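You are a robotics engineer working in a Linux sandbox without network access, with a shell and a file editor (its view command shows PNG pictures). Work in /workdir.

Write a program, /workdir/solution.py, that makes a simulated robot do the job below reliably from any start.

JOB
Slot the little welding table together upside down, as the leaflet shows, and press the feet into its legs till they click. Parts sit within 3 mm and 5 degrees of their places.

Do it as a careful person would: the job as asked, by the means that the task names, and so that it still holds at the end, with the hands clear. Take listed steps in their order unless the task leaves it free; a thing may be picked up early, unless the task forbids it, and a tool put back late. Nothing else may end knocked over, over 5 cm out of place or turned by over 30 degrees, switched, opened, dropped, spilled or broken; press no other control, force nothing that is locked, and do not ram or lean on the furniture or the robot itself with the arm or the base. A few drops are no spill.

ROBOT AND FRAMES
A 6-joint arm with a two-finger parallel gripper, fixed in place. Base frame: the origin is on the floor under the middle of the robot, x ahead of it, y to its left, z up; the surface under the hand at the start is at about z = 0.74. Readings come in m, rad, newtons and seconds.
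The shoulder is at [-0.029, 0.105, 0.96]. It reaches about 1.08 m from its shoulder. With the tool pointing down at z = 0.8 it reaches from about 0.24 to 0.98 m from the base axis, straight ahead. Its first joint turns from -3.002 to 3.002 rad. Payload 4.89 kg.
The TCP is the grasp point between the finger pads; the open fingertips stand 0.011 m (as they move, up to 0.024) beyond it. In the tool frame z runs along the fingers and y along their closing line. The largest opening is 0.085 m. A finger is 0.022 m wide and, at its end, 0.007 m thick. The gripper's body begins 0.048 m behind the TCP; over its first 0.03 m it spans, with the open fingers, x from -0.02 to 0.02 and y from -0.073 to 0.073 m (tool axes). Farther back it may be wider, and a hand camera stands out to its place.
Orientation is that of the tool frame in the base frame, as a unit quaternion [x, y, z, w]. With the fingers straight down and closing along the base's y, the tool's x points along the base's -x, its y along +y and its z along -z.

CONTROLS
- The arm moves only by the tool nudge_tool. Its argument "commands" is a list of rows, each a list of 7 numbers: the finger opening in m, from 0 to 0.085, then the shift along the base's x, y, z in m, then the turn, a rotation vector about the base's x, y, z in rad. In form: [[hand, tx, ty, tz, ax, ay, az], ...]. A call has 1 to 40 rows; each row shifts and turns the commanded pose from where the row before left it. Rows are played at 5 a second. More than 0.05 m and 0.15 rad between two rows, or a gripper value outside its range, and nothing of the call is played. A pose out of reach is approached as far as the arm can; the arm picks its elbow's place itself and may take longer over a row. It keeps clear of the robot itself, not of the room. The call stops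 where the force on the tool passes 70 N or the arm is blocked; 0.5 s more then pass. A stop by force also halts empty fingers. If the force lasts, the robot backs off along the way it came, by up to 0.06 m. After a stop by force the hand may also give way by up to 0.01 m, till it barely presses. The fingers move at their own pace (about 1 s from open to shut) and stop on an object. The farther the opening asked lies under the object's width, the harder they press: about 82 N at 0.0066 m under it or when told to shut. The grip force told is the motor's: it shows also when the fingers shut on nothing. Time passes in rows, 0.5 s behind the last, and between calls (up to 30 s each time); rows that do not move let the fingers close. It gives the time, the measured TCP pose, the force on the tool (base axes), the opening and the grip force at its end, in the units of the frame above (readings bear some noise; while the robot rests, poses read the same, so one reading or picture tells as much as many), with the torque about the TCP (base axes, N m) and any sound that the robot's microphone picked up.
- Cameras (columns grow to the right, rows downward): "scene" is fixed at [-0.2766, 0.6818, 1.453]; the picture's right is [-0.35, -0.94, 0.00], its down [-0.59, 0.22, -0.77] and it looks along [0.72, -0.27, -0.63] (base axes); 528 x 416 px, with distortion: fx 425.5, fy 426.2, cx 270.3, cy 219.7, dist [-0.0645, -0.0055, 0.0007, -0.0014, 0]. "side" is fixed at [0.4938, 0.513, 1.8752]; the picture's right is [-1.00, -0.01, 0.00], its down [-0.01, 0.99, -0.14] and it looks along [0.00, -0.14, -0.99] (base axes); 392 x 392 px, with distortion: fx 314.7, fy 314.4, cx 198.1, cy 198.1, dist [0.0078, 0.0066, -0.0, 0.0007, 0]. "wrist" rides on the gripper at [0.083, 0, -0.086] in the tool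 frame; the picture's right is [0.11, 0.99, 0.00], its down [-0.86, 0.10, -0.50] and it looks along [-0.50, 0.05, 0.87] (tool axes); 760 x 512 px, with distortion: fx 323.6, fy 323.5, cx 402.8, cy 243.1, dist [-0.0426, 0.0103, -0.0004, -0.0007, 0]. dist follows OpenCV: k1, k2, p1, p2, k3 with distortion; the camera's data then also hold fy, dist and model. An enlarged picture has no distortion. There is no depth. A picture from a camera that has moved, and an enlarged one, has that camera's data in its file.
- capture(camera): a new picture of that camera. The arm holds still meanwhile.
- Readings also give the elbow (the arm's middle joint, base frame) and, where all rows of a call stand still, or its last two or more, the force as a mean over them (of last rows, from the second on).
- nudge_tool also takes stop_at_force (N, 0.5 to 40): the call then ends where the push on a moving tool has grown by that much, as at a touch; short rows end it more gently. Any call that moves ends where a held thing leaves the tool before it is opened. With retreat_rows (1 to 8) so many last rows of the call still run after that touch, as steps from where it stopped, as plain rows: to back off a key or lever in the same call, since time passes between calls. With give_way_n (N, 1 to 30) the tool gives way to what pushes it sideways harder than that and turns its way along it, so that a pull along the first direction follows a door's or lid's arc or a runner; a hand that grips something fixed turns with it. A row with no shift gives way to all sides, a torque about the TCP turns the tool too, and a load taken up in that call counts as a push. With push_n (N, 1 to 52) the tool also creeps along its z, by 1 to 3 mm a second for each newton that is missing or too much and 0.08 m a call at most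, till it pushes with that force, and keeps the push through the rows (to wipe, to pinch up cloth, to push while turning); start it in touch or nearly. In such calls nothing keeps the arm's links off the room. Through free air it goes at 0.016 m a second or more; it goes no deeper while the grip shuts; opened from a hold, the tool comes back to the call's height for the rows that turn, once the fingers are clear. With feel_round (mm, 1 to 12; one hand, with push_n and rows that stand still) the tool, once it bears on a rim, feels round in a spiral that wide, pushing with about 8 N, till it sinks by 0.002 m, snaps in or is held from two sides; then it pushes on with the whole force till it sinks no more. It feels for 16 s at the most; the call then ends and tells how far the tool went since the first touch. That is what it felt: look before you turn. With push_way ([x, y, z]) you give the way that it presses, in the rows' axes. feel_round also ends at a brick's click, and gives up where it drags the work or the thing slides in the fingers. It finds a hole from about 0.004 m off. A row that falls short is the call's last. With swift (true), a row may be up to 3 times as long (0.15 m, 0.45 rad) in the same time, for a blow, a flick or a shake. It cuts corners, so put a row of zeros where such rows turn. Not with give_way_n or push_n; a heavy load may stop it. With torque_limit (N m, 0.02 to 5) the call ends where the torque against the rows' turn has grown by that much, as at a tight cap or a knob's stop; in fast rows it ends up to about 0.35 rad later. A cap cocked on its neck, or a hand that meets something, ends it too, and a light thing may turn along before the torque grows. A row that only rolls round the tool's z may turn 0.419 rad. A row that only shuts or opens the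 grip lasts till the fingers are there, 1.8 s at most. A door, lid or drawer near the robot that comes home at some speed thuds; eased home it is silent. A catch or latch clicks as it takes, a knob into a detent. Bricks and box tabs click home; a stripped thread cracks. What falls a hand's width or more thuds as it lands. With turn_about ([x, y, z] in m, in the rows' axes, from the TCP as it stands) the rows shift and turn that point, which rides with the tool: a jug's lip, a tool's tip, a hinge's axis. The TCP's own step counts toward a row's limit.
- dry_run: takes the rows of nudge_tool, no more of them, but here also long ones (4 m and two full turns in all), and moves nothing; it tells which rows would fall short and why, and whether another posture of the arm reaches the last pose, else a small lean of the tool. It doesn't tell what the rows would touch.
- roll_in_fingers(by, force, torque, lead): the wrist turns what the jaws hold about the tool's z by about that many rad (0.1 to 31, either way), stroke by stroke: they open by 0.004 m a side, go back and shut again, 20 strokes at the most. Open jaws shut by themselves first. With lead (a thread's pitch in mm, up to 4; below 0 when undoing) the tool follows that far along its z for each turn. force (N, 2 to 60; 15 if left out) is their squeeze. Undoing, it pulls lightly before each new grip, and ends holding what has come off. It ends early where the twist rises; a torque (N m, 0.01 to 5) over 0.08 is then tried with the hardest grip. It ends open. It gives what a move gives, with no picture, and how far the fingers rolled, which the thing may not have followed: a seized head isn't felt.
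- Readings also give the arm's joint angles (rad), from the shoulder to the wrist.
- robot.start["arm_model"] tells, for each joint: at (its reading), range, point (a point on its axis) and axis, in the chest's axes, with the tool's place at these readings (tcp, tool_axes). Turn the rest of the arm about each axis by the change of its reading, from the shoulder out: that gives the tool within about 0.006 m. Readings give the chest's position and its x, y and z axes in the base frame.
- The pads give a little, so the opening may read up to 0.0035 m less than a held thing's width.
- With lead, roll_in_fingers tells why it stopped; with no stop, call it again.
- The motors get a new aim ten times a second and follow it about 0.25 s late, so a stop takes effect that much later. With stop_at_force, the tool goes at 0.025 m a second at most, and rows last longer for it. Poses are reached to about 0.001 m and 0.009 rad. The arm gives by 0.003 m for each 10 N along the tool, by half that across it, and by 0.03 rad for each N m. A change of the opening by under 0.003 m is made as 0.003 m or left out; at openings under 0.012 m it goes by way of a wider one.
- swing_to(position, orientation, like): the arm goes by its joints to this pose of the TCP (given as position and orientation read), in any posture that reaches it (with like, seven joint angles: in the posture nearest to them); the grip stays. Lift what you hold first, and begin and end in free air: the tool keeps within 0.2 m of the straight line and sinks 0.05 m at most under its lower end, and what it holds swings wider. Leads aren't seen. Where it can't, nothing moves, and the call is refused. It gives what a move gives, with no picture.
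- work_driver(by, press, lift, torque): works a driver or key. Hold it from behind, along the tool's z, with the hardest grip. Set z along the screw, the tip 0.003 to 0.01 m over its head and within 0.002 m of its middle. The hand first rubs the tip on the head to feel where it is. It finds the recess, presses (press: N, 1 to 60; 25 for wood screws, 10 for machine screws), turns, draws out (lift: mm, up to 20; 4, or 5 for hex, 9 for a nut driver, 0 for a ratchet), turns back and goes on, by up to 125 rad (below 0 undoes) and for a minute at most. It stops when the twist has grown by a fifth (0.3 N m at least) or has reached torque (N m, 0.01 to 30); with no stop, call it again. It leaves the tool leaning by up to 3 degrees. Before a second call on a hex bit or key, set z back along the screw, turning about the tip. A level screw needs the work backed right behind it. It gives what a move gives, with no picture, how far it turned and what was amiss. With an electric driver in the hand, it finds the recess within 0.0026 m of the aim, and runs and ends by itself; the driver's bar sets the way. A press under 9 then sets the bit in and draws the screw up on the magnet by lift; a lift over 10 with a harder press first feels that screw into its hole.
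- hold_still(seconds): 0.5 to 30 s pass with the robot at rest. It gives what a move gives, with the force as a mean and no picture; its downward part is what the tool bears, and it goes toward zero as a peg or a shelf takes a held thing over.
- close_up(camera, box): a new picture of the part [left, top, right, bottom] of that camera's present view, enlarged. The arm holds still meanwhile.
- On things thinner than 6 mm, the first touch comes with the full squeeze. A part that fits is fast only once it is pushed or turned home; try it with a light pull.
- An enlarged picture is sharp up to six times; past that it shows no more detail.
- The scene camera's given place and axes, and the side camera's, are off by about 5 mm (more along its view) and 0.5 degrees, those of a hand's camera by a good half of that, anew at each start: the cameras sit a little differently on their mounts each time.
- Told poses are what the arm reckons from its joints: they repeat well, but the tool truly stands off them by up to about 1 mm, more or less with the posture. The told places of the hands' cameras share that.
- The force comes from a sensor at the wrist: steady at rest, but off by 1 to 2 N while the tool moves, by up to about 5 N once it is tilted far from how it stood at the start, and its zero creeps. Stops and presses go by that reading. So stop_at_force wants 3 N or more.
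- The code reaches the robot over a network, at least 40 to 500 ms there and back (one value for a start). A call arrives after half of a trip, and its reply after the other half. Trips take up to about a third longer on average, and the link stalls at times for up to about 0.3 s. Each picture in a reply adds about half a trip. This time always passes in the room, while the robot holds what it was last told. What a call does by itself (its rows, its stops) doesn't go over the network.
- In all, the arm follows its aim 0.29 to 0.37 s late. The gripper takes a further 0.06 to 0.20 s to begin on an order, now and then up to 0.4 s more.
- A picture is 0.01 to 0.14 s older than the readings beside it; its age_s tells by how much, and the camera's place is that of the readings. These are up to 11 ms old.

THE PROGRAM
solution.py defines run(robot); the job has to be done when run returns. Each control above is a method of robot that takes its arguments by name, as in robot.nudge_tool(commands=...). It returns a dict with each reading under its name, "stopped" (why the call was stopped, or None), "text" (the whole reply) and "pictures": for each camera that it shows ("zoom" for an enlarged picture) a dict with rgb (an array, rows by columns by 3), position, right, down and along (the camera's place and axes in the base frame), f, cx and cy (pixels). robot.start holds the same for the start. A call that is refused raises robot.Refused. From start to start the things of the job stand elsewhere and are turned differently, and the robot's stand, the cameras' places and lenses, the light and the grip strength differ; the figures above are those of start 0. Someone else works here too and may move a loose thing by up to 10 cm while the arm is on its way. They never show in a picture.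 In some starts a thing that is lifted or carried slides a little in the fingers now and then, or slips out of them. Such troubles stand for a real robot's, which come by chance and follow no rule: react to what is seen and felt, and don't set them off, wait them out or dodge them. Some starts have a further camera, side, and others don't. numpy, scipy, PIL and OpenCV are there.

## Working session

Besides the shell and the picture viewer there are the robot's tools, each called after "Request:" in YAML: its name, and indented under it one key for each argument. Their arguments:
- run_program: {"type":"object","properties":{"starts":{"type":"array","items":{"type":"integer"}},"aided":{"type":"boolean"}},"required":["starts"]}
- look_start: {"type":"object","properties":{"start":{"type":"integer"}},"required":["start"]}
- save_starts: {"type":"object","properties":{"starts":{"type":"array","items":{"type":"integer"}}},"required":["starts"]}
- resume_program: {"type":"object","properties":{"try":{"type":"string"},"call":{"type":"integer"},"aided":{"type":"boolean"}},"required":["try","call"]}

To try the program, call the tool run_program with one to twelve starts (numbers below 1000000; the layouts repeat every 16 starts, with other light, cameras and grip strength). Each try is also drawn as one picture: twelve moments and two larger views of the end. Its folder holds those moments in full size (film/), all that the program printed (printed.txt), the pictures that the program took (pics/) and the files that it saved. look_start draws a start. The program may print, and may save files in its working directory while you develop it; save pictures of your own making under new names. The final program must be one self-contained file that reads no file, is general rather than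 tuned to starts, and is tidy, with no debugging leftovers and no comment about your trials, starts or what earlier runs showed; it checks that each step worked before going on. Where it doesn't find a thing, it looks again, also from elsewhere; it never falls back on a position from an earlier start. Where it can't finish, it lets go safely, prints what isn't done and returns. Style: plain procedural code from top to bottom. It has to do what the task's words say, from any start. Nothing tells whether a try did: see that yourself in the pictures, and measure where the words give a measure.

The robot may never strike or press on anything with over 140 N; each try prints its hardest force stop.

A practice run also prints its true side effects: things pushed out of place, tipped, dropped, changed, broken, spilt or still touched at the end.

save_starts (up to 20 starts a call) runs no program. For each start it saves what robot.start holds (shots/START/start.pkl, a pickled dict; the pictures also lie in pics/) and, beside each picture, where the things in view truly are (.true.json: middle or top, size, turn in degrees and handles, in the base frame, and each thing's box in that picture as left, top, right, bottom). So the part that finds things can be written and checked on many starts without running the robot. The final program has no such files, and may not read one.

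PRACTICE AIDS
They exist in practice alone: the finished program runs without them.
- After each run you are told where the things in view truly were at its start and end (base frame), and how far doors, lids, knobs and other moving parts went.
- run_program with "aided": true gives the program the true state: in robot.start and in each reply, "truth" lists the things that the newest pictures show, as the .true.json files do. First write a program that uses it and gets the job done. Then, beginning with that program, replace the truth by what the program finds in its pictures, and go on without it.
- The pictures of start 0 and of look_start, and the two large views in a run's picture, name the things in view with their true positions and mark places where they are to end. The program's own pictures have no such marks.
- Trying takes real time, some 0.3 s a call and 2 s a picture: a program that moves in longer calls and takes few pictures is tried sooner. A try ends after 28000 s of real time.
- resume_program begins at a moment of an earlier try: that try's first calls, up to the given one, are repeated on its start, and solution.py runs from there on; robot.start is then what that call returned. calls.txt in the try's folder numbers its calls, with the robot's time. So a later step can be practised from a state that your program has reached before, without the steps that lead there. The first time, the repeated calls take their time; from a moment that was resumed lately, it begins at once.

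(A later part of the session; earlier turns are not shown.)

```bash
cd /workdir; cat dev/p3.py
```

```text
# ---------------------------------------------------------------- picking

def face_grip(bench, kind, along=0.0, down=0.0, lean=0.0, deeper=0.0):
    """The tool in a part's frame, as it holds the part by its sides."""
    spot = np.array([along, 0, -kind.grip[0] - down]) * bench.scale
    depth = (kind.grip[1] + deeper) * bench.scale - fingertip_reach(kind.width * bench.scale)
    return fingers_down(spot, 0) @ pose(turn=(0, lean, 0)) @ pose(UP * depth)


def edge_grip(bench, along, yaw, depth):
    """The tool in the frame of a rib that lies flat, as it holds the rib by its edges."""
    height = RIB_HEIGHT * bench.scale
    face = pose((along * bench.scale, 0, -height / 2), (-np.pi / 2, 0, 0))
    return face @ fingers_down(UP * (fingertip_reach(height) - depth), yaw)


def edgewise(grip):
    """Tells whether a tool pose in a rib's frame spans its edges rather than its faces."""
    return abs(grip[2, 1]) > 0.5


def span_of(bench, kind, grip):
    return (RIB_HEIGHT if edgewise(grip) else kind.width) * bench.scale


def new_grip(cost, taking, putting=None):
    """taking, putting: the tool in the part's frame as it takes the part and as it puts it down."""
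    return SimpleNamespace(cost=cost, taking=taking, putting=taking if putting is None else putting)


def face_grips(bench, kind, downs):
    """All ways to hold a part by its sides that keep it clear of the palm and the camera."""
    alongs = np.array([0, 20, -20, 40, -40, 55, -55, 72, -72] if is_rib(kind) else [0]) * MM
    most = 10 if is_rib(kind) else 31
    body = [np.array([(-20, 20), (-40, 40), (-100, -32)]) * MM, *hand_boxes(0)[10:]]
    points, grips = lattice(kind.box * bench.scale, 0.008), []
    for lean in sorted(np.arange(-most, most + 1) * 0.1, key=abs):
        for along, down, shallow in product(alongs, downs, (0, 1)):
            tool = face_grip(bench, kind, along, down, lean, shallow * (0.003 - kind.grip[1]))
            if gaps(points, [(tool, box) for box in body]).min() > 0.004:
                cost = 8 * abs(along) + 0.3 * (down > 0) * (abs(lean) < 0.6) + 0.5 * shallow
                putting = pose((-along * (abs(along) > 0.06), 0, 0)) @ tool
                grips.append(new_grip(cost, tool, putting))
    return grips


def fitting_grips(bench, kind):
    """The grips that lead to the seat.  A flat rib must allow a deep one at its middle."""
    return face_grips(bench, kind, (0, 0.037) if kind is LEG else (0,)) + [
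        new_grip(0.6, edge_grip(bench, 0, yaw, 0.013), face_grip(bench, kind))
        for yaw in (0, np.pi) if is_rib(kind)]


def shifting_grips(bench, kind):
    """The grips that will do to bring a fallen part to a handier place."""
    if not is_rib(kind):
        return face_grips(bench, kind, (0, 0.037, 0.06, 0.08) if kind is LEG else (0, 0.0035))
    return [new_grip(200 * along ** 2, edge_grip(bench, along, yaw, 0))
            for along in np.array([0, 20, -20, 70, -70, 85, -85, 110, -110]) * MM
            for yaw in (0, np.pi) if abs(along) < kind.box[0, 1]]


def alike(frame, symmetry):
    return [frame @ spin(2 * np.pi * k / symmetry) for k in range(symmetry)]


def ways_round(part):
    return alike(part.frame, part.kind.symmetry)


def drawn_back(tool, length):
    """The tool moved as nearly upward as it can be without a finger meeting the part."""
    return pose(length * unit(UP - tool[:3, 1] * tool[2, 1])) @ tool


def ease(arm, bench, tool, balls, boxes, least):
    """How good a tool pose is to work at and to get to: up to 1, or UNFIT if not over least."""
    slope = np.arccos(np.clip(-tool[2, 2], -1, 1))
    cost, room = 0.6 * slope ** 2 + 0.2 * slope, 0.006
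    if slope > 1.15 or 1 - cost < least:
        return UNFIT
    way = [drawn_back(tool, length) for length in (0, 0.045, 0.09)]
    if not (reachable(arm, way[0]) and reachable(arm, way[1])):
        return UNFIT
    for place in way:
        room = min(room, clearance(arm, bench, place, balls, boxes))
        if room < 0.0005:
            return UNFIT
    return room / 0.006 - cost - 0.03 * abs(posture(arm, tool).roll)


def along_part(part, tool):
    """How far from a part's middle the pads take it."""
    return apply(inverse(part.frame) @ tool, 0.013 * UP)[0]


def worth_trying(part, tool):
    """A rib that was stuck is taken near an end, and not where it was pulled last."""
    if not part.stuck_at:
        return True
    place = along_part(part, tool)
    return abs(place) > 0.062 and abs(place - part.stuck_at[-1]) > 0.01


def plan_move(arm, bench, parts, grips, targets, base=None):
    """Choose the part, the grip and the target that leave the most room at both ends."""
    takes = [(part, frame, obstacles(bench, part)) for part in parts for frame in ways_round(part)]
    plan, best = None, -5
    for grip in grips if takes and targets else ():
        first, last = (hand_balls(span_of(bench, parts[0].kind, tool) + FINGER_PLAY)
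                       for tool in (grip.taking, grip.putting))
        least = best + grip.cost
        taking = [ease(arm, bench, frame @ grip.taking, first, boxes, least - 1)
                  if worth_trying(part, frame @ grip.taking) else UNFIT for part, frame, boxes in takes]
        part, frame, _ = takes[np.argmax(taking)]
        boxes = obstacles(bench, part, base)
        putting = [ease(arm, bench, target @ grip.putting, last, boxes, least - max(taking)) for target in targets]
        if max(taking) + max(putting) > least:
            best = max(taking) + max(putting) - grip.cost
            plan = SimpleNamespace(part=part, frame=frame, grip=grip, target=targets[np.argmax(putting)])
    if plan: log();plan.best=best
    return plan


def plan_seating(arm, bench, parts, seat):
    targets = alike(seat.frame, min(seat.kind.symmetry, 4))
    return plan_move(arm, bench, parts, fitting_grips(bench, seat.kind), targets, seat.base)


def set_fingers(arm, opening):
    arm.opening = opening
    move(arm, [], rest=3)


def squeeze(arm, width):
    set_fingers(arm, max(0, width - 0.009))
    return holds(arm, width)


def holds(arm, width):
    return abs(arm.reading["grip_width"] - 0.97 * width) < 0.0015 + 0.06 * width


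def overhead(arm, bench, tool):
    """The tool lifted to where its fingers are above all that stands on the bench."""
    return within_reach(arm, raised(tool, max(0, bench.height + 0.17 - tool[2, 3])))


def let_go(arm, bench, width):
    """Take the load off, open the fingers a little, rise clear and open them wide."""
    move(arm, [raised(arm.aim, measured(arm)[2, 3] - arm.aim[2, 3] - MM)])
    set_fingers(arm, min(max(width, arm.reading["grip_width"]) + FINGER_PLAY, WIDE_OPEN))
    move(arm, [drawn_back(arm.aim, 0.045)], step=0.015)
    glide(arm, [overhead(arm, bench, arm.aim)])
    set_fingers(arm, WIDE_OPEN)


def look_at(arm, bench, kind, frame, least=0.45):
    """Where a part is that should be at this frame.  None if it shows from nowhere."""
    box, start = apply(frame, corners(kind.box * bench.scale + (-0.025, 0.025))), arm.aim
    for roll in (None, -0.8, 0.8):
        if roll:
            travel(arm, bench, viewpoint(arm, bench, box.mean(0), 0.25, roll))
        views = [photograph(arm, box)]
        found, matched = refine(bench, views, kind, frame)
        log('look',matched,(inverse(frame)@found)[:3,3]*1000)
        if matched > least:
            if roll:
                travel(arm, bench, start)
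            return open_end(bench, views, found) if kind is LEG and abs(found[2, 2]) > 0.8 else found
    return None


def new_legs(arm, bench):
    """Tells whether a leg has turned up near the hand, where it could be knocked over."""
    start, count = arm.aim, len(bench.loose)
    for leg in find_parts(bench, [photograph(arm)], LEG, arm.aim[:3, 3], 0.22, 0.65):
        if not (overlaps(bench, leg, bench.loose) or overlaps(bench, leg, bench.placed, 0.025)):
            confirm(arm, bench, leg)
            log('NEWLEG',leg.frame[:3,3],leg.merit,len(bench.loose)-count)
            travel(arm, bench, start)
    return len(bench.loose) > count


def take_hold(arm, frame, grip, width):
    """Bring the open fingers to a part and shut them.  Tells whether they have it.

    Beside a flat rib they feel for what it lies on, and stay just clear of that.
    """
    tool = frame @ grip
    set_fingers(arm, width + FINGER_PLAY)
    glide(arm, [drawn_back(tool, 0.045)])
    if edgewise(grip):
        move(arm, [drawn_back(tool, -0.006)], step=0.002, stop_at_force=4)
        lowest = arm.aim[2, 3] - tool[2, 3]
        log('EDGE',lowest*1000)
        there = move(arm, [drawn_back(tool, max(lowest + 0.0015, -0.003))], rest=2)
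    else:
        there = move(arm, [tool], step=0.004, rest=2, stop_at_force=6)
    return there and squeeze(arm, width)


def lever_out(arm, bench, part, width):
    """Slowly raise the held end of a wedged rib, as hard as the grip bears.  Tells whether it came free."""
    start, end, angle = arm.aim, np.sign(along_part(part, arm.aim)), 0
    pivot = apply(part.frame, np.array([-0.7 * end * part.kind.box[0, 1], 0, -RIB_HEIGHT]) * bench.scale)
    for _ in range(45):
        if not holds(arm, width) or measured(arm)[2, 3] > start[2, 3] + 0.016:
            break
        if np.linalg.norm(arm.reading["ft_force"]) < min(0.5 * arm.reading["finger_force"], 40):
            angle += 0.012
        move(arm, [turned_about(start, pivot, -end * angle * part.frame[:3, 1])], rest=4)
    return holds(arm, width) and arm.reading["ft_force"][2] > -5


def tip_onto_pad(arm, bench, held):
    """Change the grip on a rib from its edges to its faces.

    With the fingers pointing a little upward and the rib standing on the lower
    pad, it leans toward the palm and lies down on that pad as the grip loosens.
    """
    ahead = outward(arm, bench.plate[:3, 3])
    place = np.r_[(arm.shoulder + 0.62 * ahead)[:2], bench.height + 0.42]
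    upright = fingers_down(place, heading(ahead) + np.sign(held.frame[1, 2]) * np.pi / 2)
    if not (holds(arm, held.width) and travel(arm, bench, raised(upright, -0.28), held)):
        return
    glide(arm, [upright, leaned(arm, upright, np.pi / 2 + 0.3)])
    if holds(arm, held.width):
        set_fingers(arm, held.width + 0.005)
        held.width = held.kind.width * bench.scale
        squeeze(arm, held.width)
        top = held.frame[2, 3] - held.width / 2 - RIB_HEIGHT * bench.scale
        held.frame = inverse(fingers_down(top * UP, 0))
    log('TIPPED',arm.reading['grip_width'])
    glide(arm, [upright])


def lift(arm, width):
    """Raise the gripped part from where it lies, as long as it gives way.  Tells whether it did."""
    goal, reached = drawn_back(arm.aim, 0.04), arm.aim
    while not move(arm, [goal], step=0.005, stop_at_force=30) and holds(arm, width):
        if distance(reached, arm.aim) < 0.004:
            return False
        reached = arm.aim
    return holds(arm, width)


def pick(arm, bench, plan):
    """Take the planned part.  Gives it with its frame in the tool's, or None."""
    part, grip = plan.part, plan.grip
    width = span_of(bench, part.kind, grip.taking)
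    log('PLAN',part.kind.name,np.r_[plan.best,plan.frame[:3,3]*1000,grip.taking[0,2],grip.taking[0,3]*1000])
    travel(arm, bench, overhead(arm, bench, drawn_back(plan.frame @ grip.taking, 0.045)))
    frame = look_at(arm, bench, part.kind, plan.frame)
    crowded = new_legs(arm, bench)
    if frame is not None and (crowded or frame[:3, 2] @ plan.frame[:3, 2] < 0):
        part.frame, part.fallen = frame, part.fallen or frame[2, 2] < 0
        return None
    if frame is None:
        dismiss(bench, part)
        return None
    forget(bench, part)
    gripped, freed = take_hold(arm, frame, grip.taking, width), False
    if not gripped:
        dismiss(bench, part)
    elif part.stuck_at:
        freed = lever_out(arm, bench, part, width)
        log('LEVER',freed)
    else:
        held = SimpleNamespace(kind=part.kind, frame=inverse(grip.taking), width=width, grip=grip.putting,
                               source=arm.aim, askew=part.fallen or distance(grip.taking, grip.putting) > MM)
        held.frame[[0, 2], 3] = (inverse(measured(arm)) @ frame)[[0, 2], 3]
        if lift(arm, width):
            return held
        log('STUCK',holds(arm,width))
        if holds(arm, width):
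            move(arm, [held.source], step=0.005, stop_at_force=30)
    let_go(arm, bench, width)
    wedged = gripped and not freed and is_rib(part.kind) and frame[2, 2] > 0.99
    if wedged and look_at(arm, bench, part.kind, frame) is not None:
        part.stuck_at.append(along_part(part, frame @ grip.taking))
        bench.loose.append(part)
    return None


def set_down(arm, bench, held, tool):
    if holds(arm, held.width) and travel(arm, bench, drawn_back(tool, 0.03), held):
        move(arm, [drawn_back(tool, -0.004)], step=0.002, stop_at_force=5)


def fingertips_at(arm, bench, part, point, yaws, shift=0 * UP):
    """The handiest tool pose with the shut fingertips at a point and room to shift, or None."""
    best, chosen, boxes = -5, None, obstacles(bench, part)
    for yaw, lean in product(yaws, (0, 0.4)):
        tool = within_reach(arm, leaned(arm, fingers_down(point + 0.07 * UP, yaw), lean))
        lowest = apply(tool, corners(hand_boxes(0)[0]))[:, 2].min() - 0.007 * max(tool[2, 1], 0)
        tool = pose(point - np.r_[apply(tool, UP * fingertip_reach(0))[:2], lowest]) @ tool
        merit = min(ease(arm, bench, pose(shift * share + 0.002 * UP) @ tool, hand_balls(0), boxes, -5)
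                    for share in np.linspace(0, 1, 5))
        if merit > best:
            best, chosen = merit, tool
    return chosen


def lower_fingertips(arm, bench, tool, beyond):
    """Bring the shut fingers down to a pose and beyond it.  Tells whether they met something."""
    set_fingers(arm, 0)
    return not (travel(arm, bench, raised(tool, 0.03))
                and move(arm, [raised(tool, -beyond)], step=0.002, stop_at_force=6))


def withdraw(arm, bench):
    move(arm, [raised(arm.aim, 0.04)], step=0.015)
    glide(arm, [overhead(arm, bench, arm.aim)])
    set_fingers(arm, WIDE_OPEN)


# ---------------------------------------------------------------- fallen parts

def handy_places(arm, bench, part):
    """Poses in which a fallen part is easier to take: on the combs, or on a free spot."""
    kind, here, boxes = part.kind, middle_of(bench, part), obstacles(bench, part)
    points = lattice(kind.box * bench.scale, 0.008)
    if is_rib(kind):
        flat = pose(np.array([0, -RIB_HEIGHT / 2, kind.width / 2 - COMB_DEPTH]) * bench.scale, (np.pi / 2, 0, 0))
        places = [frame @ flat for slot in bench.slots for frame in alike(slot, 2)]
        places = [place for place in places if gaps(apply(raised(place, 0.004), points), boxes).min() > 0.003]
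        return sorted(places, key=lambda place: np.linalg.norm(place[:3, 3] - here))[:6]
    spots = np.array([np.r_[(a + b)[:2] / 2, bench.height] for a, b in product(bench.spots, repeat=2)])
    spots = spots[[reachable(arm, fingers_down(spot + 0.2 * UP, heading(-outward(arm, spot)))) for spot in spots]]
< truncated lines 333-413 >
... find the seat.
    ledge: the way from the seat to a level place on which the part can stand.
    """
    if kind is FOOT:
        return [SimpleNamespace(kind=kind, base=leg, side=0 * UP, frame=raised(leg.frame, 0.014 * bench.scale))
                for leg in bench.placed if leg.kind is LEG]
    if kind is LONG_RIB:
        places = [((0, y, 32), 0, (0, np.sign(y), 0), (0, 8 * np.sign(y), 0)) for y in (46, 76, -46, -76)]
    elif kind is CROSS_RIB:
        places = [((x, 0, 32), np.pi / 2, (0, 0, 0), (9 * np.sign(x) * np.sign(91 - abs(x)), 15, 0))
                  for x in (76, 106, -76, -106)]
    else:
        places = [((91 * x, 61 * y, 110), 0, (-x, -y, 0), (-15 * x, -15 * y, 0)) for x in (1, -1) for y in (1, -1)]
    axes, size = bench.plate[:3, :3], MM * bench.scale
    return [SimpleNamespace(kind=kind, base=None, side=axes @ side, ledge=axes @ ledge * size,
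                            frame=bench.plate @ pose(np.array(top) * size, UP * yaw))
            for top, yaw, side, ledge in places]


def seat_order(bench, kind):
    """Legs go into the farthest pockets first, so that none stands in the way of the next."""
    legs = [part for part in bench.loose if part.kind is kind is LEG]
    return sorted(range(4), key=lambda k: -sum(distance(seats(bench, kind)[k].frame, leg.frame) for leg in legs))


def offering(bench, held, target, shift, tilt=(0, 0, 0)):
    """The tool pose that holds the part so far from its seat, tipped about its underside."""
    underside = apply(target, UP * held.kind.box[2, 0] * bench.scale)
    return pose(shift) @ turned_about(target, underside, tilt) @ inverse(held.frame)


def height_over_seat(arm, bench, held, target):
    underside = UP * held.kind.box[2, 0] * bench.scale
    return (apply(measured(arm) @ held.frame, underside) - apply(target, underside))[2]


def look_in_hand(arm, bench, held):
    """Measure how the part sits between the fingers, all but how deep a rib sits.  Gives the picture."""
    kind, frame = held.kind, measured(arm) @ held.frame
    view = photograph(arm, apply(frame, corners(kind.box * bench.scale + (-0.015, 0.015))))
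    frame = view.tool @ held.frame
    if is_rib(kind):
        slid = [frame @ pose((along, 0, 0)) for along in np.linspace(-0.012, 0.012, 9)]
        spread = np.array([1, 0.6, 0, 0, 0, 4]) * MM
    else:
        slid = [raised(frame, -down) for down in np.arange(-0.003, kind.grip.sum(), 0.003)]
        spread = np.array([4, 0.6, 3, 4, 20, 4]) * MM
    fits = [fit_pose([view], kind.edges, guess, bench.scale, spread, (0.004, 0.002, 0.001, 0.0005, 0))
            for guess in [frame] + slid]
    unmoved = fits[0][0], max(fits[0][1] + 0.15, 0.74 * is_rib(kind))
    _f=frame;log()
    frame, _ = max([unmoved, (frame, 0.35)] + fits, key=lambda fit: fit[1])
    d=inverse(_f)@frame;log('inhand',_,d[:3,3]*1000,turn_between(np.eye(4),d)*1000,'T',truth_near(kind,frame,bench))
    held.frame = inverse(view.tool) @ frame
    return view


def play_of(bench, view, leg):
    """How far a leg's mouth stands aside, as the leg has play in its pocket."""
    spread = np.array([0.002, 0.002, 0.001, 0.01, 0.01, 0.02])
    frame, matched = fit_pose([view], LEG.edges, leg.frame, bench.scale, spread, (0.003, 0.0015, 0))
    log('play',matched,(frame - leg.frame)[:3, 3]*1000)
    return (frame - leg.frame)[:3, 3] * (1, 1, 0) if matched > 0.66 else np.zeros(3)


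def grip_afresh(arm, bench, held, target, ledge):
    """Stand a part beside its seat, let it settle between loose fingers and take it as planned."""
    beside = ledge + UP * held.kind.depth * bench.scale
    if not move(arm, [pose(ledge) @ arm.aim], step=0.004, rest=2, stop_at_force=6):
        return
    if move(arm, [offering(bench, held, target, beside - 0.02 * UP)], step=0.002, stop_at_force=5):
        return
    log('REGRIP',(height_over_seat(arm, bench, held, target)-beside[2])*1000)
    resting = pose(beside) @ target
    set_fingers(arm, held.width + 0.008)
    move(arm, [resting @ held.grip], step=0.004, rest=2, stop_at_force=8)
    squeeze(arm, held.width)
    held.frame = inverse(held.grip)
    held.frame[[0, 2], 3] = (inverse(measured(arm)) @ resting)[[0, 2], 3]
    move(arm, [raised(arm.aim, 0.008), offering(bench, held, target, beside * UP + 0.008 * UP)],
         step=0.004, stop_at_force=8)


def slid_down(held):
    """Tells whether a leg has slid so far through the fingers that it would swing in them."""
    return held.kind is LEG and distance(inverse(held.frame), held.grip) > 0.015


def clicked(arm):
    return "snap" in arm.heard or "click" in arm.heard


def insert(arm, bench, held, target, side):
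    """Lower the part into its seat.  Without a lead-in it goes in tipped, low edge first."""
    kind, rim = held.kind, held.kind.depth * bench.scale
    tilt = np.cross(UP, side) * kind.tilt
    if not reachable(arm, offering(bench, held, target, UP * rim + 0.01 * side, tilt)):
        side, tilt = -side, -tilt

    def at(across, height, tipped=1.0):
        return offering(bench, held, target, side * across + UP * height, tilt * tipped)

    if not move(arm, [at(-0.002, rim + 0.007)], rest=2, stop_at_force=8):
        return False
    if kind.tilt:
        move(arm, [at(-0.002, rim - 0.004)], step=0.001, stop_at_force=4)
        touch = height_over_seat(arm, bench, held, target)
        log('touch',(touch-rim)*1000)
        low = max(touch - 0.003, rim - 0.005)
        sweep = [at(-0.002, low + 0.001), at(kind.sweep, low), at(kind.sweep / 2, low - 0.002)]
        righting = [at(0, low - 0.003, tipped) for tipped in (0.8, 0.6, 0.4, 0.2, 0)]
        if not (touch < rim + 0.003 and holds(arm, held.width) and move(arm, sweep, step=0.001)
                and move(arm, righting) and arm.reading["ft_force"][2] < 5):
            log('RIM',arm.reading["ft_force"])
            return False
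    push = 20 if kind is FOOT else float(np.clip(0.45 * arm.reading["finger_force"], 9, 20))
    move(arm, [at(0, -0.012, 0)], step=0.002, stop_at_force=push)
    log('pushed',0,0,height_over_seat(arm, bench, held, target)*1000)
    return clicked(arm) or holds(arm, held.width) and height_over_seat(arm, bench, held, target) < 0.004


def press_till_click(arm):
    """Push straight down, a little harder each time, until the click is heard."""
    start = measured(arm)[2, 3]
    while not clicked(arm) and arm.reading["ft_force"][2] < 58 and measured(arm)[2, 3] > start - 0.004:
        if not move(arm, [raised(arm.aim, -0.002)], rest=1):
            break
    log('click' if clicked(arm) else 'NOCLICK',arm.reading["ft_force"])


def press_home(arm, bench, foot):
    """Press a foot that has not clicked yet with the shut fingers."""
    tool = fingertips_at(arm, bench, foot, foot.frame[:3, 3], np.arange(8) * np.pi / 4)
    for _ in range(2):
        if tool is not None and not clicked(arm):
            if lower_fingertips(arm, bench, tool, 0.01) and distance(arm.aim, tool) < 0.01:
                press_till_click(arm)
            withdraw(arm, bench)
    return clicked(arm)


def carry_and_insert(arm, bench, held, seat, target):
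    """Tells whether the held part got all the way into its seat.  Later tries aim a little aside."""
    hover = UP * (held.kind.depth * bench.scale + 0.008)
    if holds(arm, held.width) and not travel(arm, bench, offering(bench, held, target, hover + 0.03 * UP), held):
        return False
    asides = np.array([(0, 0, 0), (0, 0, 0), (0, 1, 0), (0, -1, 0), (1, 0, 0), (-1, 0, 0)]) * 0.0013
    for attempt, aside in enumerate(asides):
        unsure = is_rib(held.kind) and (held.askew or attempt)
        if (unsure or slid_down(held)) and holds(arm, held.width):
            grip_afresh(arm, bench, held, target, seat.ledge)
        if not holds(arm, held.width):
            break
        clear = move(arm, [offering(bench, held, target, hover)], step=0.004, rest=2, stop_at_force=6)
        if clear or not is_rib(held.kind):
            view = look_in_hand(arm, bench, held)
            play = play_of(bench, view, seat.base) if seat.base else np.zeros(3)
            aim = pose(play) @ target @ pose(aside)
            if (attempt or not slid_down(held)) and insert(arm, bench, held, aim, seat.side):
                return True
        if holds(arm, held.width):
            rise = hover[2] - height_over_seat(arm, bench, held, target)
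            move(arm, [raised(arm.aim, max(rise, 0) + 0.01)], step=0.008)
    return False


def check_seat(arm, bench, seat, felt_home):
    """Note the part as placed if it is seen in its seat.  In doubt, look from three sides."""
    kind, place = seat.kind, seat.frame
    frame = look_at(arm, bench, kind, place, 0.6) if felt_home else None
    if frame is None or distance(frame, place) > 0.0018:
        on_plate = inverse(bench.plate) @ place
        follow_plate(arm, bench)
        place = bench.plate @ on_plate
        views = look_closely(arm, bench, place[:3, 3], ((1.5, 0), (0, 0.3), (-1.5, 0)))
        frame, matched = max((refine(bench, views, kind, raised(place, rise)) for rise in np.arange(0, 0.01, 0.003)),
                             key=lambda fit: fit[1])
        log('CHECK',matched,(inverse(place)@frame)[:3,3]*1000,truth_near(kind,place,bench))
        if matched < 0.6 and not clicked(arm):
            return
        frame = open_end(bench, views, frame) if kind is LEG else frame
    if distance(frame, place) < (0.005 if kind is FOOT else 0.003) or clicked(arm):
        bench.placed.append(new_part(kind, place))
        new_legs(arm, bench)
    else:
        bench.loose.append(new_part(kind, frame, fallen=True))


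def seat_part(arm, bench, plan, seat):
    """Carry out a plan that leads to the seat.  Gives the place at which the part was last."""
    held = pick(arm, bench, plan)
    if not held:
        return middle_of(bench, plan.part)
    if edgewise(plan.grip.taking):
        tip_onto_pad(arm, bench, held)
    home = carry_and_insert(arm, bench, held, seat, plan.target)
    if home and seat.kind is FOOT:
        press_till_click(arm)
    if not home:
        log('PUTBACK' if holds(arm,held.width) else 'LOST',seat.kind.name,arm.aim[2,3]-bench.height)
        set_down(arm, bench, held, held.source)
    place = arm.aim[:3, 3]
    let_go(arm, bench, held.width)
    if np.hypot(*(place - seat.frame[:3, 3])[:2]) < 0.09:
        check_seat(arm, bench, seat, home)
    return place


def work_on_seat(arm, bench, seat):
    """Take the next step toward filling a seat.  Gives the place at which the part was last."""
    parts = [part for part in bench.loose if part.kind is seat.kind]
    if not parts:
        raise Trouble(f"no {seat.kind.name} was found that can be got at")
    fallen = sorted((part for part in parts if part.fallen), key=lambda part: distance(part.frame, bench.plate))
    if plan := plan_seating(arm, bench, fallen, seat):
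        return seat_part(arm, bench, plan, seat)
    if fallen and (plan := plan_shift(arm, bench, fallen[0], seat)):
        return shift_part(arm, bench, plan)
    in_the_way = fallen and distance(fallen[0].frame, bench.plate) < 0.14
    if not in_the_way and (plan := plan_seating(arm, bench, parts, seat)):
        return seat_part(arm, bench, plan, seat)
    for part in fallen or parts:
        if push := plan_push(arm, bench, part):
            return push_part(arm, bench, part, *push)
    log('DISMISS',parts[0].frame[:3,3])
    dismiss(bench, parts[0])
    return middle_of(bench, parts[0])


def fill_seat(arm, bench, kind, number):
    """Get a part into this seat, going after any that has been moved or has slipped away."""
    count, arm.heard = len(bench.placed), ""
    for _ in range(12):
        if not any(part.kind is kind for part in bench.loose):
            search(arm, bench, kind)
        place = work_on_seat(arm, bench, seats(bench, kind)[number])
        if len(bench.placed) > count:
            return
        bench.trail.append((kind, place))
        follow_plate(arm, bench)
        if missing(bench, kind) > 0:
            search(arm, bench, kind)
    raise Trouble(f"a {kind.name} could not be put into its place")


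def feel_plate(arm, bench, views):
    """Touch the plate for its true height, which the pictures tell least well, and calibrate again."""
    tool = fingertips_at(arm, bench, None, bench.plate[:3, 3], np.arange(8) * np.pi / 4)
    if tool is None:
        return
    touched = lower_fingertips(arm, bench, tool, 0.008) and move(arm, [raised(arm.aim, -MM)], rest=2)
    error = measured(arm)[2, 3] - tool[2, 3]
    log('FELT',touched,error*1000,arm.reading['ft_force'],tool[2,2])
    withdraw(arm, bench)
    if touched and abs(error) < 0.005:
        bench.plate = raised(bench.plate, error)
        for part in bench.loose:
            part.frame = raised(part.frame, error)
        calibrate(arm, bench, views, (0.003, 0.002, 0, 0), height_doubt=1e-5)


def note_racks(bench):
    """The racks lie under the ribs: a base, and a comb near each end."""
    for rib in [part for part in bench.loose if is_rib(part.kind)]:
        bench.slots.append(rib.frame)
        half = rib.kind.box[0, 1]
        for left, right, depth in ((-0.84, 0.84, 0.039), (-0.77, -0.55, COMB_DEPTH), (0.55, 0.77, COMB_DEPTH)):
            box = np.array([(left * half, right * half), (-0.022, 0.022), (-rib.kind.top, -depth)])
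            bench.racks.append((rib.frame, box * bench.scale))


def assemble(arm, bench):
    views = find_plate(arm, bench)
    bench.steel = colour_at(views, apply(bench.plate, disc(0 * UP, 0.07)))
    survey(arm, bench, KINDS)
    feel_plate(arm, bench, views)
    bench.spots = [part.frame[:3, 3] for part in bench.loose]
    note_racks(bench)
    for kind in KINDS:
        for number in seat_order(bench, kind):
            fill_seat(arm, bench, kind, number)
            if kind is FOOT and not press_home(arm, bench, bench.placed[-1]):
                print("Not done: a foot is in its leg but was not heard to click.")
    travel(arm, bench, viewpoint(arm, bench, bench.plate[:3, 3], 0.4))
    log('DONE');photograph(arm);final_check(bench)


def give_up(arm, bench):
    """Set down what the hand still holds, and rise clear."""
    width = arm.reading["grip_width"]
    if arm.reading["finger_force"] > 10 and width > 0.002:
        move(arm, [raised(arm.aim, bench.height - arm.aim[2, 3])], step=0.004, stop_at_force=5)
    let_go(arm, bench, width)


def run(robot):
    arm = connect(robot)
    bench = SimpleNamespace(height=ROUGH_BENCH_HEIGHT, scale=1.0, plate=pose(),
                            loose=[], placed=[], leaflet=[], racks=[], slots=[], ghosts=[], trail=[])
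    try:
        assemble(arm, bench)
    except (Trouble, robot.Refused) as reason:
        log('TROUBLE',reason)
        print(f"Stopped: {reason}.")
        for kind in KINDS:
            if left := 4 - sum(part.kind is kind for part in bench.placed):
                print(f"Not done: {kind.name}, {left} of 4 not fitted.")
        give_up(arm, bench)
```

```bash
cd /workdir; sed -n 333,413p dev/p3.py
```

```text
    room = np.minimum(gaps(spots + 0.02 * UP, boxes), 0.1)
    spot = spots[np.argmax(room - 0.05 * np.linalg.norm(spots - here, axis=1))]
    places = []
    for facing in alike(pose(spot, UP * heading(outward(arm, spot))), 8):
        for tilt in np.arange(0, np.arccos(np.clip(part.frame[2, 2], -1, 1)) + 0.8, np.pi / 2):
            place = facing @ pose(turn=(0, tilt, 0)) @ pose(-kind.box.mean(1) * bench.scale)
            places.append(raised(place, bench.height - apply(place, points)[:, 2].min()))
    return places


def imagined(bench, part, frame):
    """The bench, and a list of just this part, as they would be with the part at a frame."""
    moved = [new_part(part.kind, frame)]
    loose = [other for other in bench.loose if other is not part] + moved
    return SimpleNamespace(**{**vars(bench), "loose": loose}), moved


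def plan_shift(arm, bench, part, seat):
    """A move of a fallen part to a handy place: best upright, else so that it can be seated."""
    places, grips = handy_places(arm, bench, part), shifting_grips(bench, part.kind)
    useful = [place for place in places if plan_seating(arm, *imagined(bench, part, place), seat)]
    for choice in ([place for place in useful if place[2, 2] > 0.9], useful, places):
        targets = [frame for place in choice for frame in alike(place, 2)]
        if plan := plan_move(arm, bench, [part], grips, targets):
            return plan
    return None


def shift_part(arm, bench, plan):
    """Carry out a planned shift.  Gives the place at which the part was last."""
    held = pick(arm, bench, plan)
    if not held:
        return middle_of(bench, plan.part)
    set_down(arm, bench, held, plan.target @ inverse(held.frame))
    place = apply(arm.aim @ held.frame, held.kind.box.mean(1))
    log('SHIFTED',holds(arm,held.width),round(plan.target[2,2]))
    let_go(arm, bench, held.width)
    return place


def plan_push(arm, bench, part):
    """A tool pose behind a part and a shift that leave it free to be gripped, or freer; or None."""
    place, boxes, box = middle_of(bench, part), obstacles(bench, part), part.kind.box * bench.scale
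    points, grips = apply(part.frame, lattice(box, 0.006)), shifting_grips(bench, part.kind)
    known = cv2.convexHull(np.float32([spot[:2] for spot in bench.spots + [place]]))
    axis, pushes = part.frame[:3, 0 if is_rib(part.kind) else 2], []
    for facing, length in product(alike(spin(heading(axis)), 4), (0.025, 0.06)):
        way = facing[:3, 0]
        rear = points[points @ way < (points @ way).min() + 0.003].mean(0)
        rear[2] = max(rear[2] - part.kind.width / 6 - MM, bench.height + MM)
        yaws = heading(way) + np.array([-0.5, 0.5]) * np.pi
        tool = fingertips_at(arm, bench, part, rear - 0.016 * way, yaws, way * (length + 0.009))
        if tool is not None and cv2.pointPolygonTest(known, (place + way * length)[:2], True) > -0.03:
            after, moved = imagined(bench, part, pose(way * length) @ part.frame)
            free = plan_move(arm, after, moved, grips, ways_round(moved[0]))
            room = gaps(points + way * length + 0.004 * UP, boxes)
            merit = (3 - free.grip.cost if free else 0) + 3 * (room.min() > 0) + 10 * np.minimum(room, 0.03).mean()
            pushes.append((merit, tool, way * (length + 0.009)))
    return max(pushes, key=lambda push: push[0])[1:] if pushes else None


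def push_part(arm, bench, part, tool, shift):
    """Push a part along with the shut fingers, if it is there.  Gives the place at which to look for it."""
    log('PUSH',shift*1000)
    travel(arm, bench, overhead(arm, bench, tool))
    if look_at(arm, bench, part.kind, part.frame) is not None:
        if lower_fingertips(arm, bench, tool, 0):
            move(arm, [raised(arm.aim, 0.0015)])
        if distance(arm.aim, tool) < 0.01:
            move(arm, [pose(shift) @ arm.aim], step=0.002, stop_at_force=7)
        withdraw(arm, bench)
    dismiss(bench, part)
    return middle_of(bench, part) + shift


# ---------------------------------------------------------------- fitting

def seats(bench, kind):
    """Where the parts of a kind belong.

    side: the way a tipped part is slid to find the seat.
```

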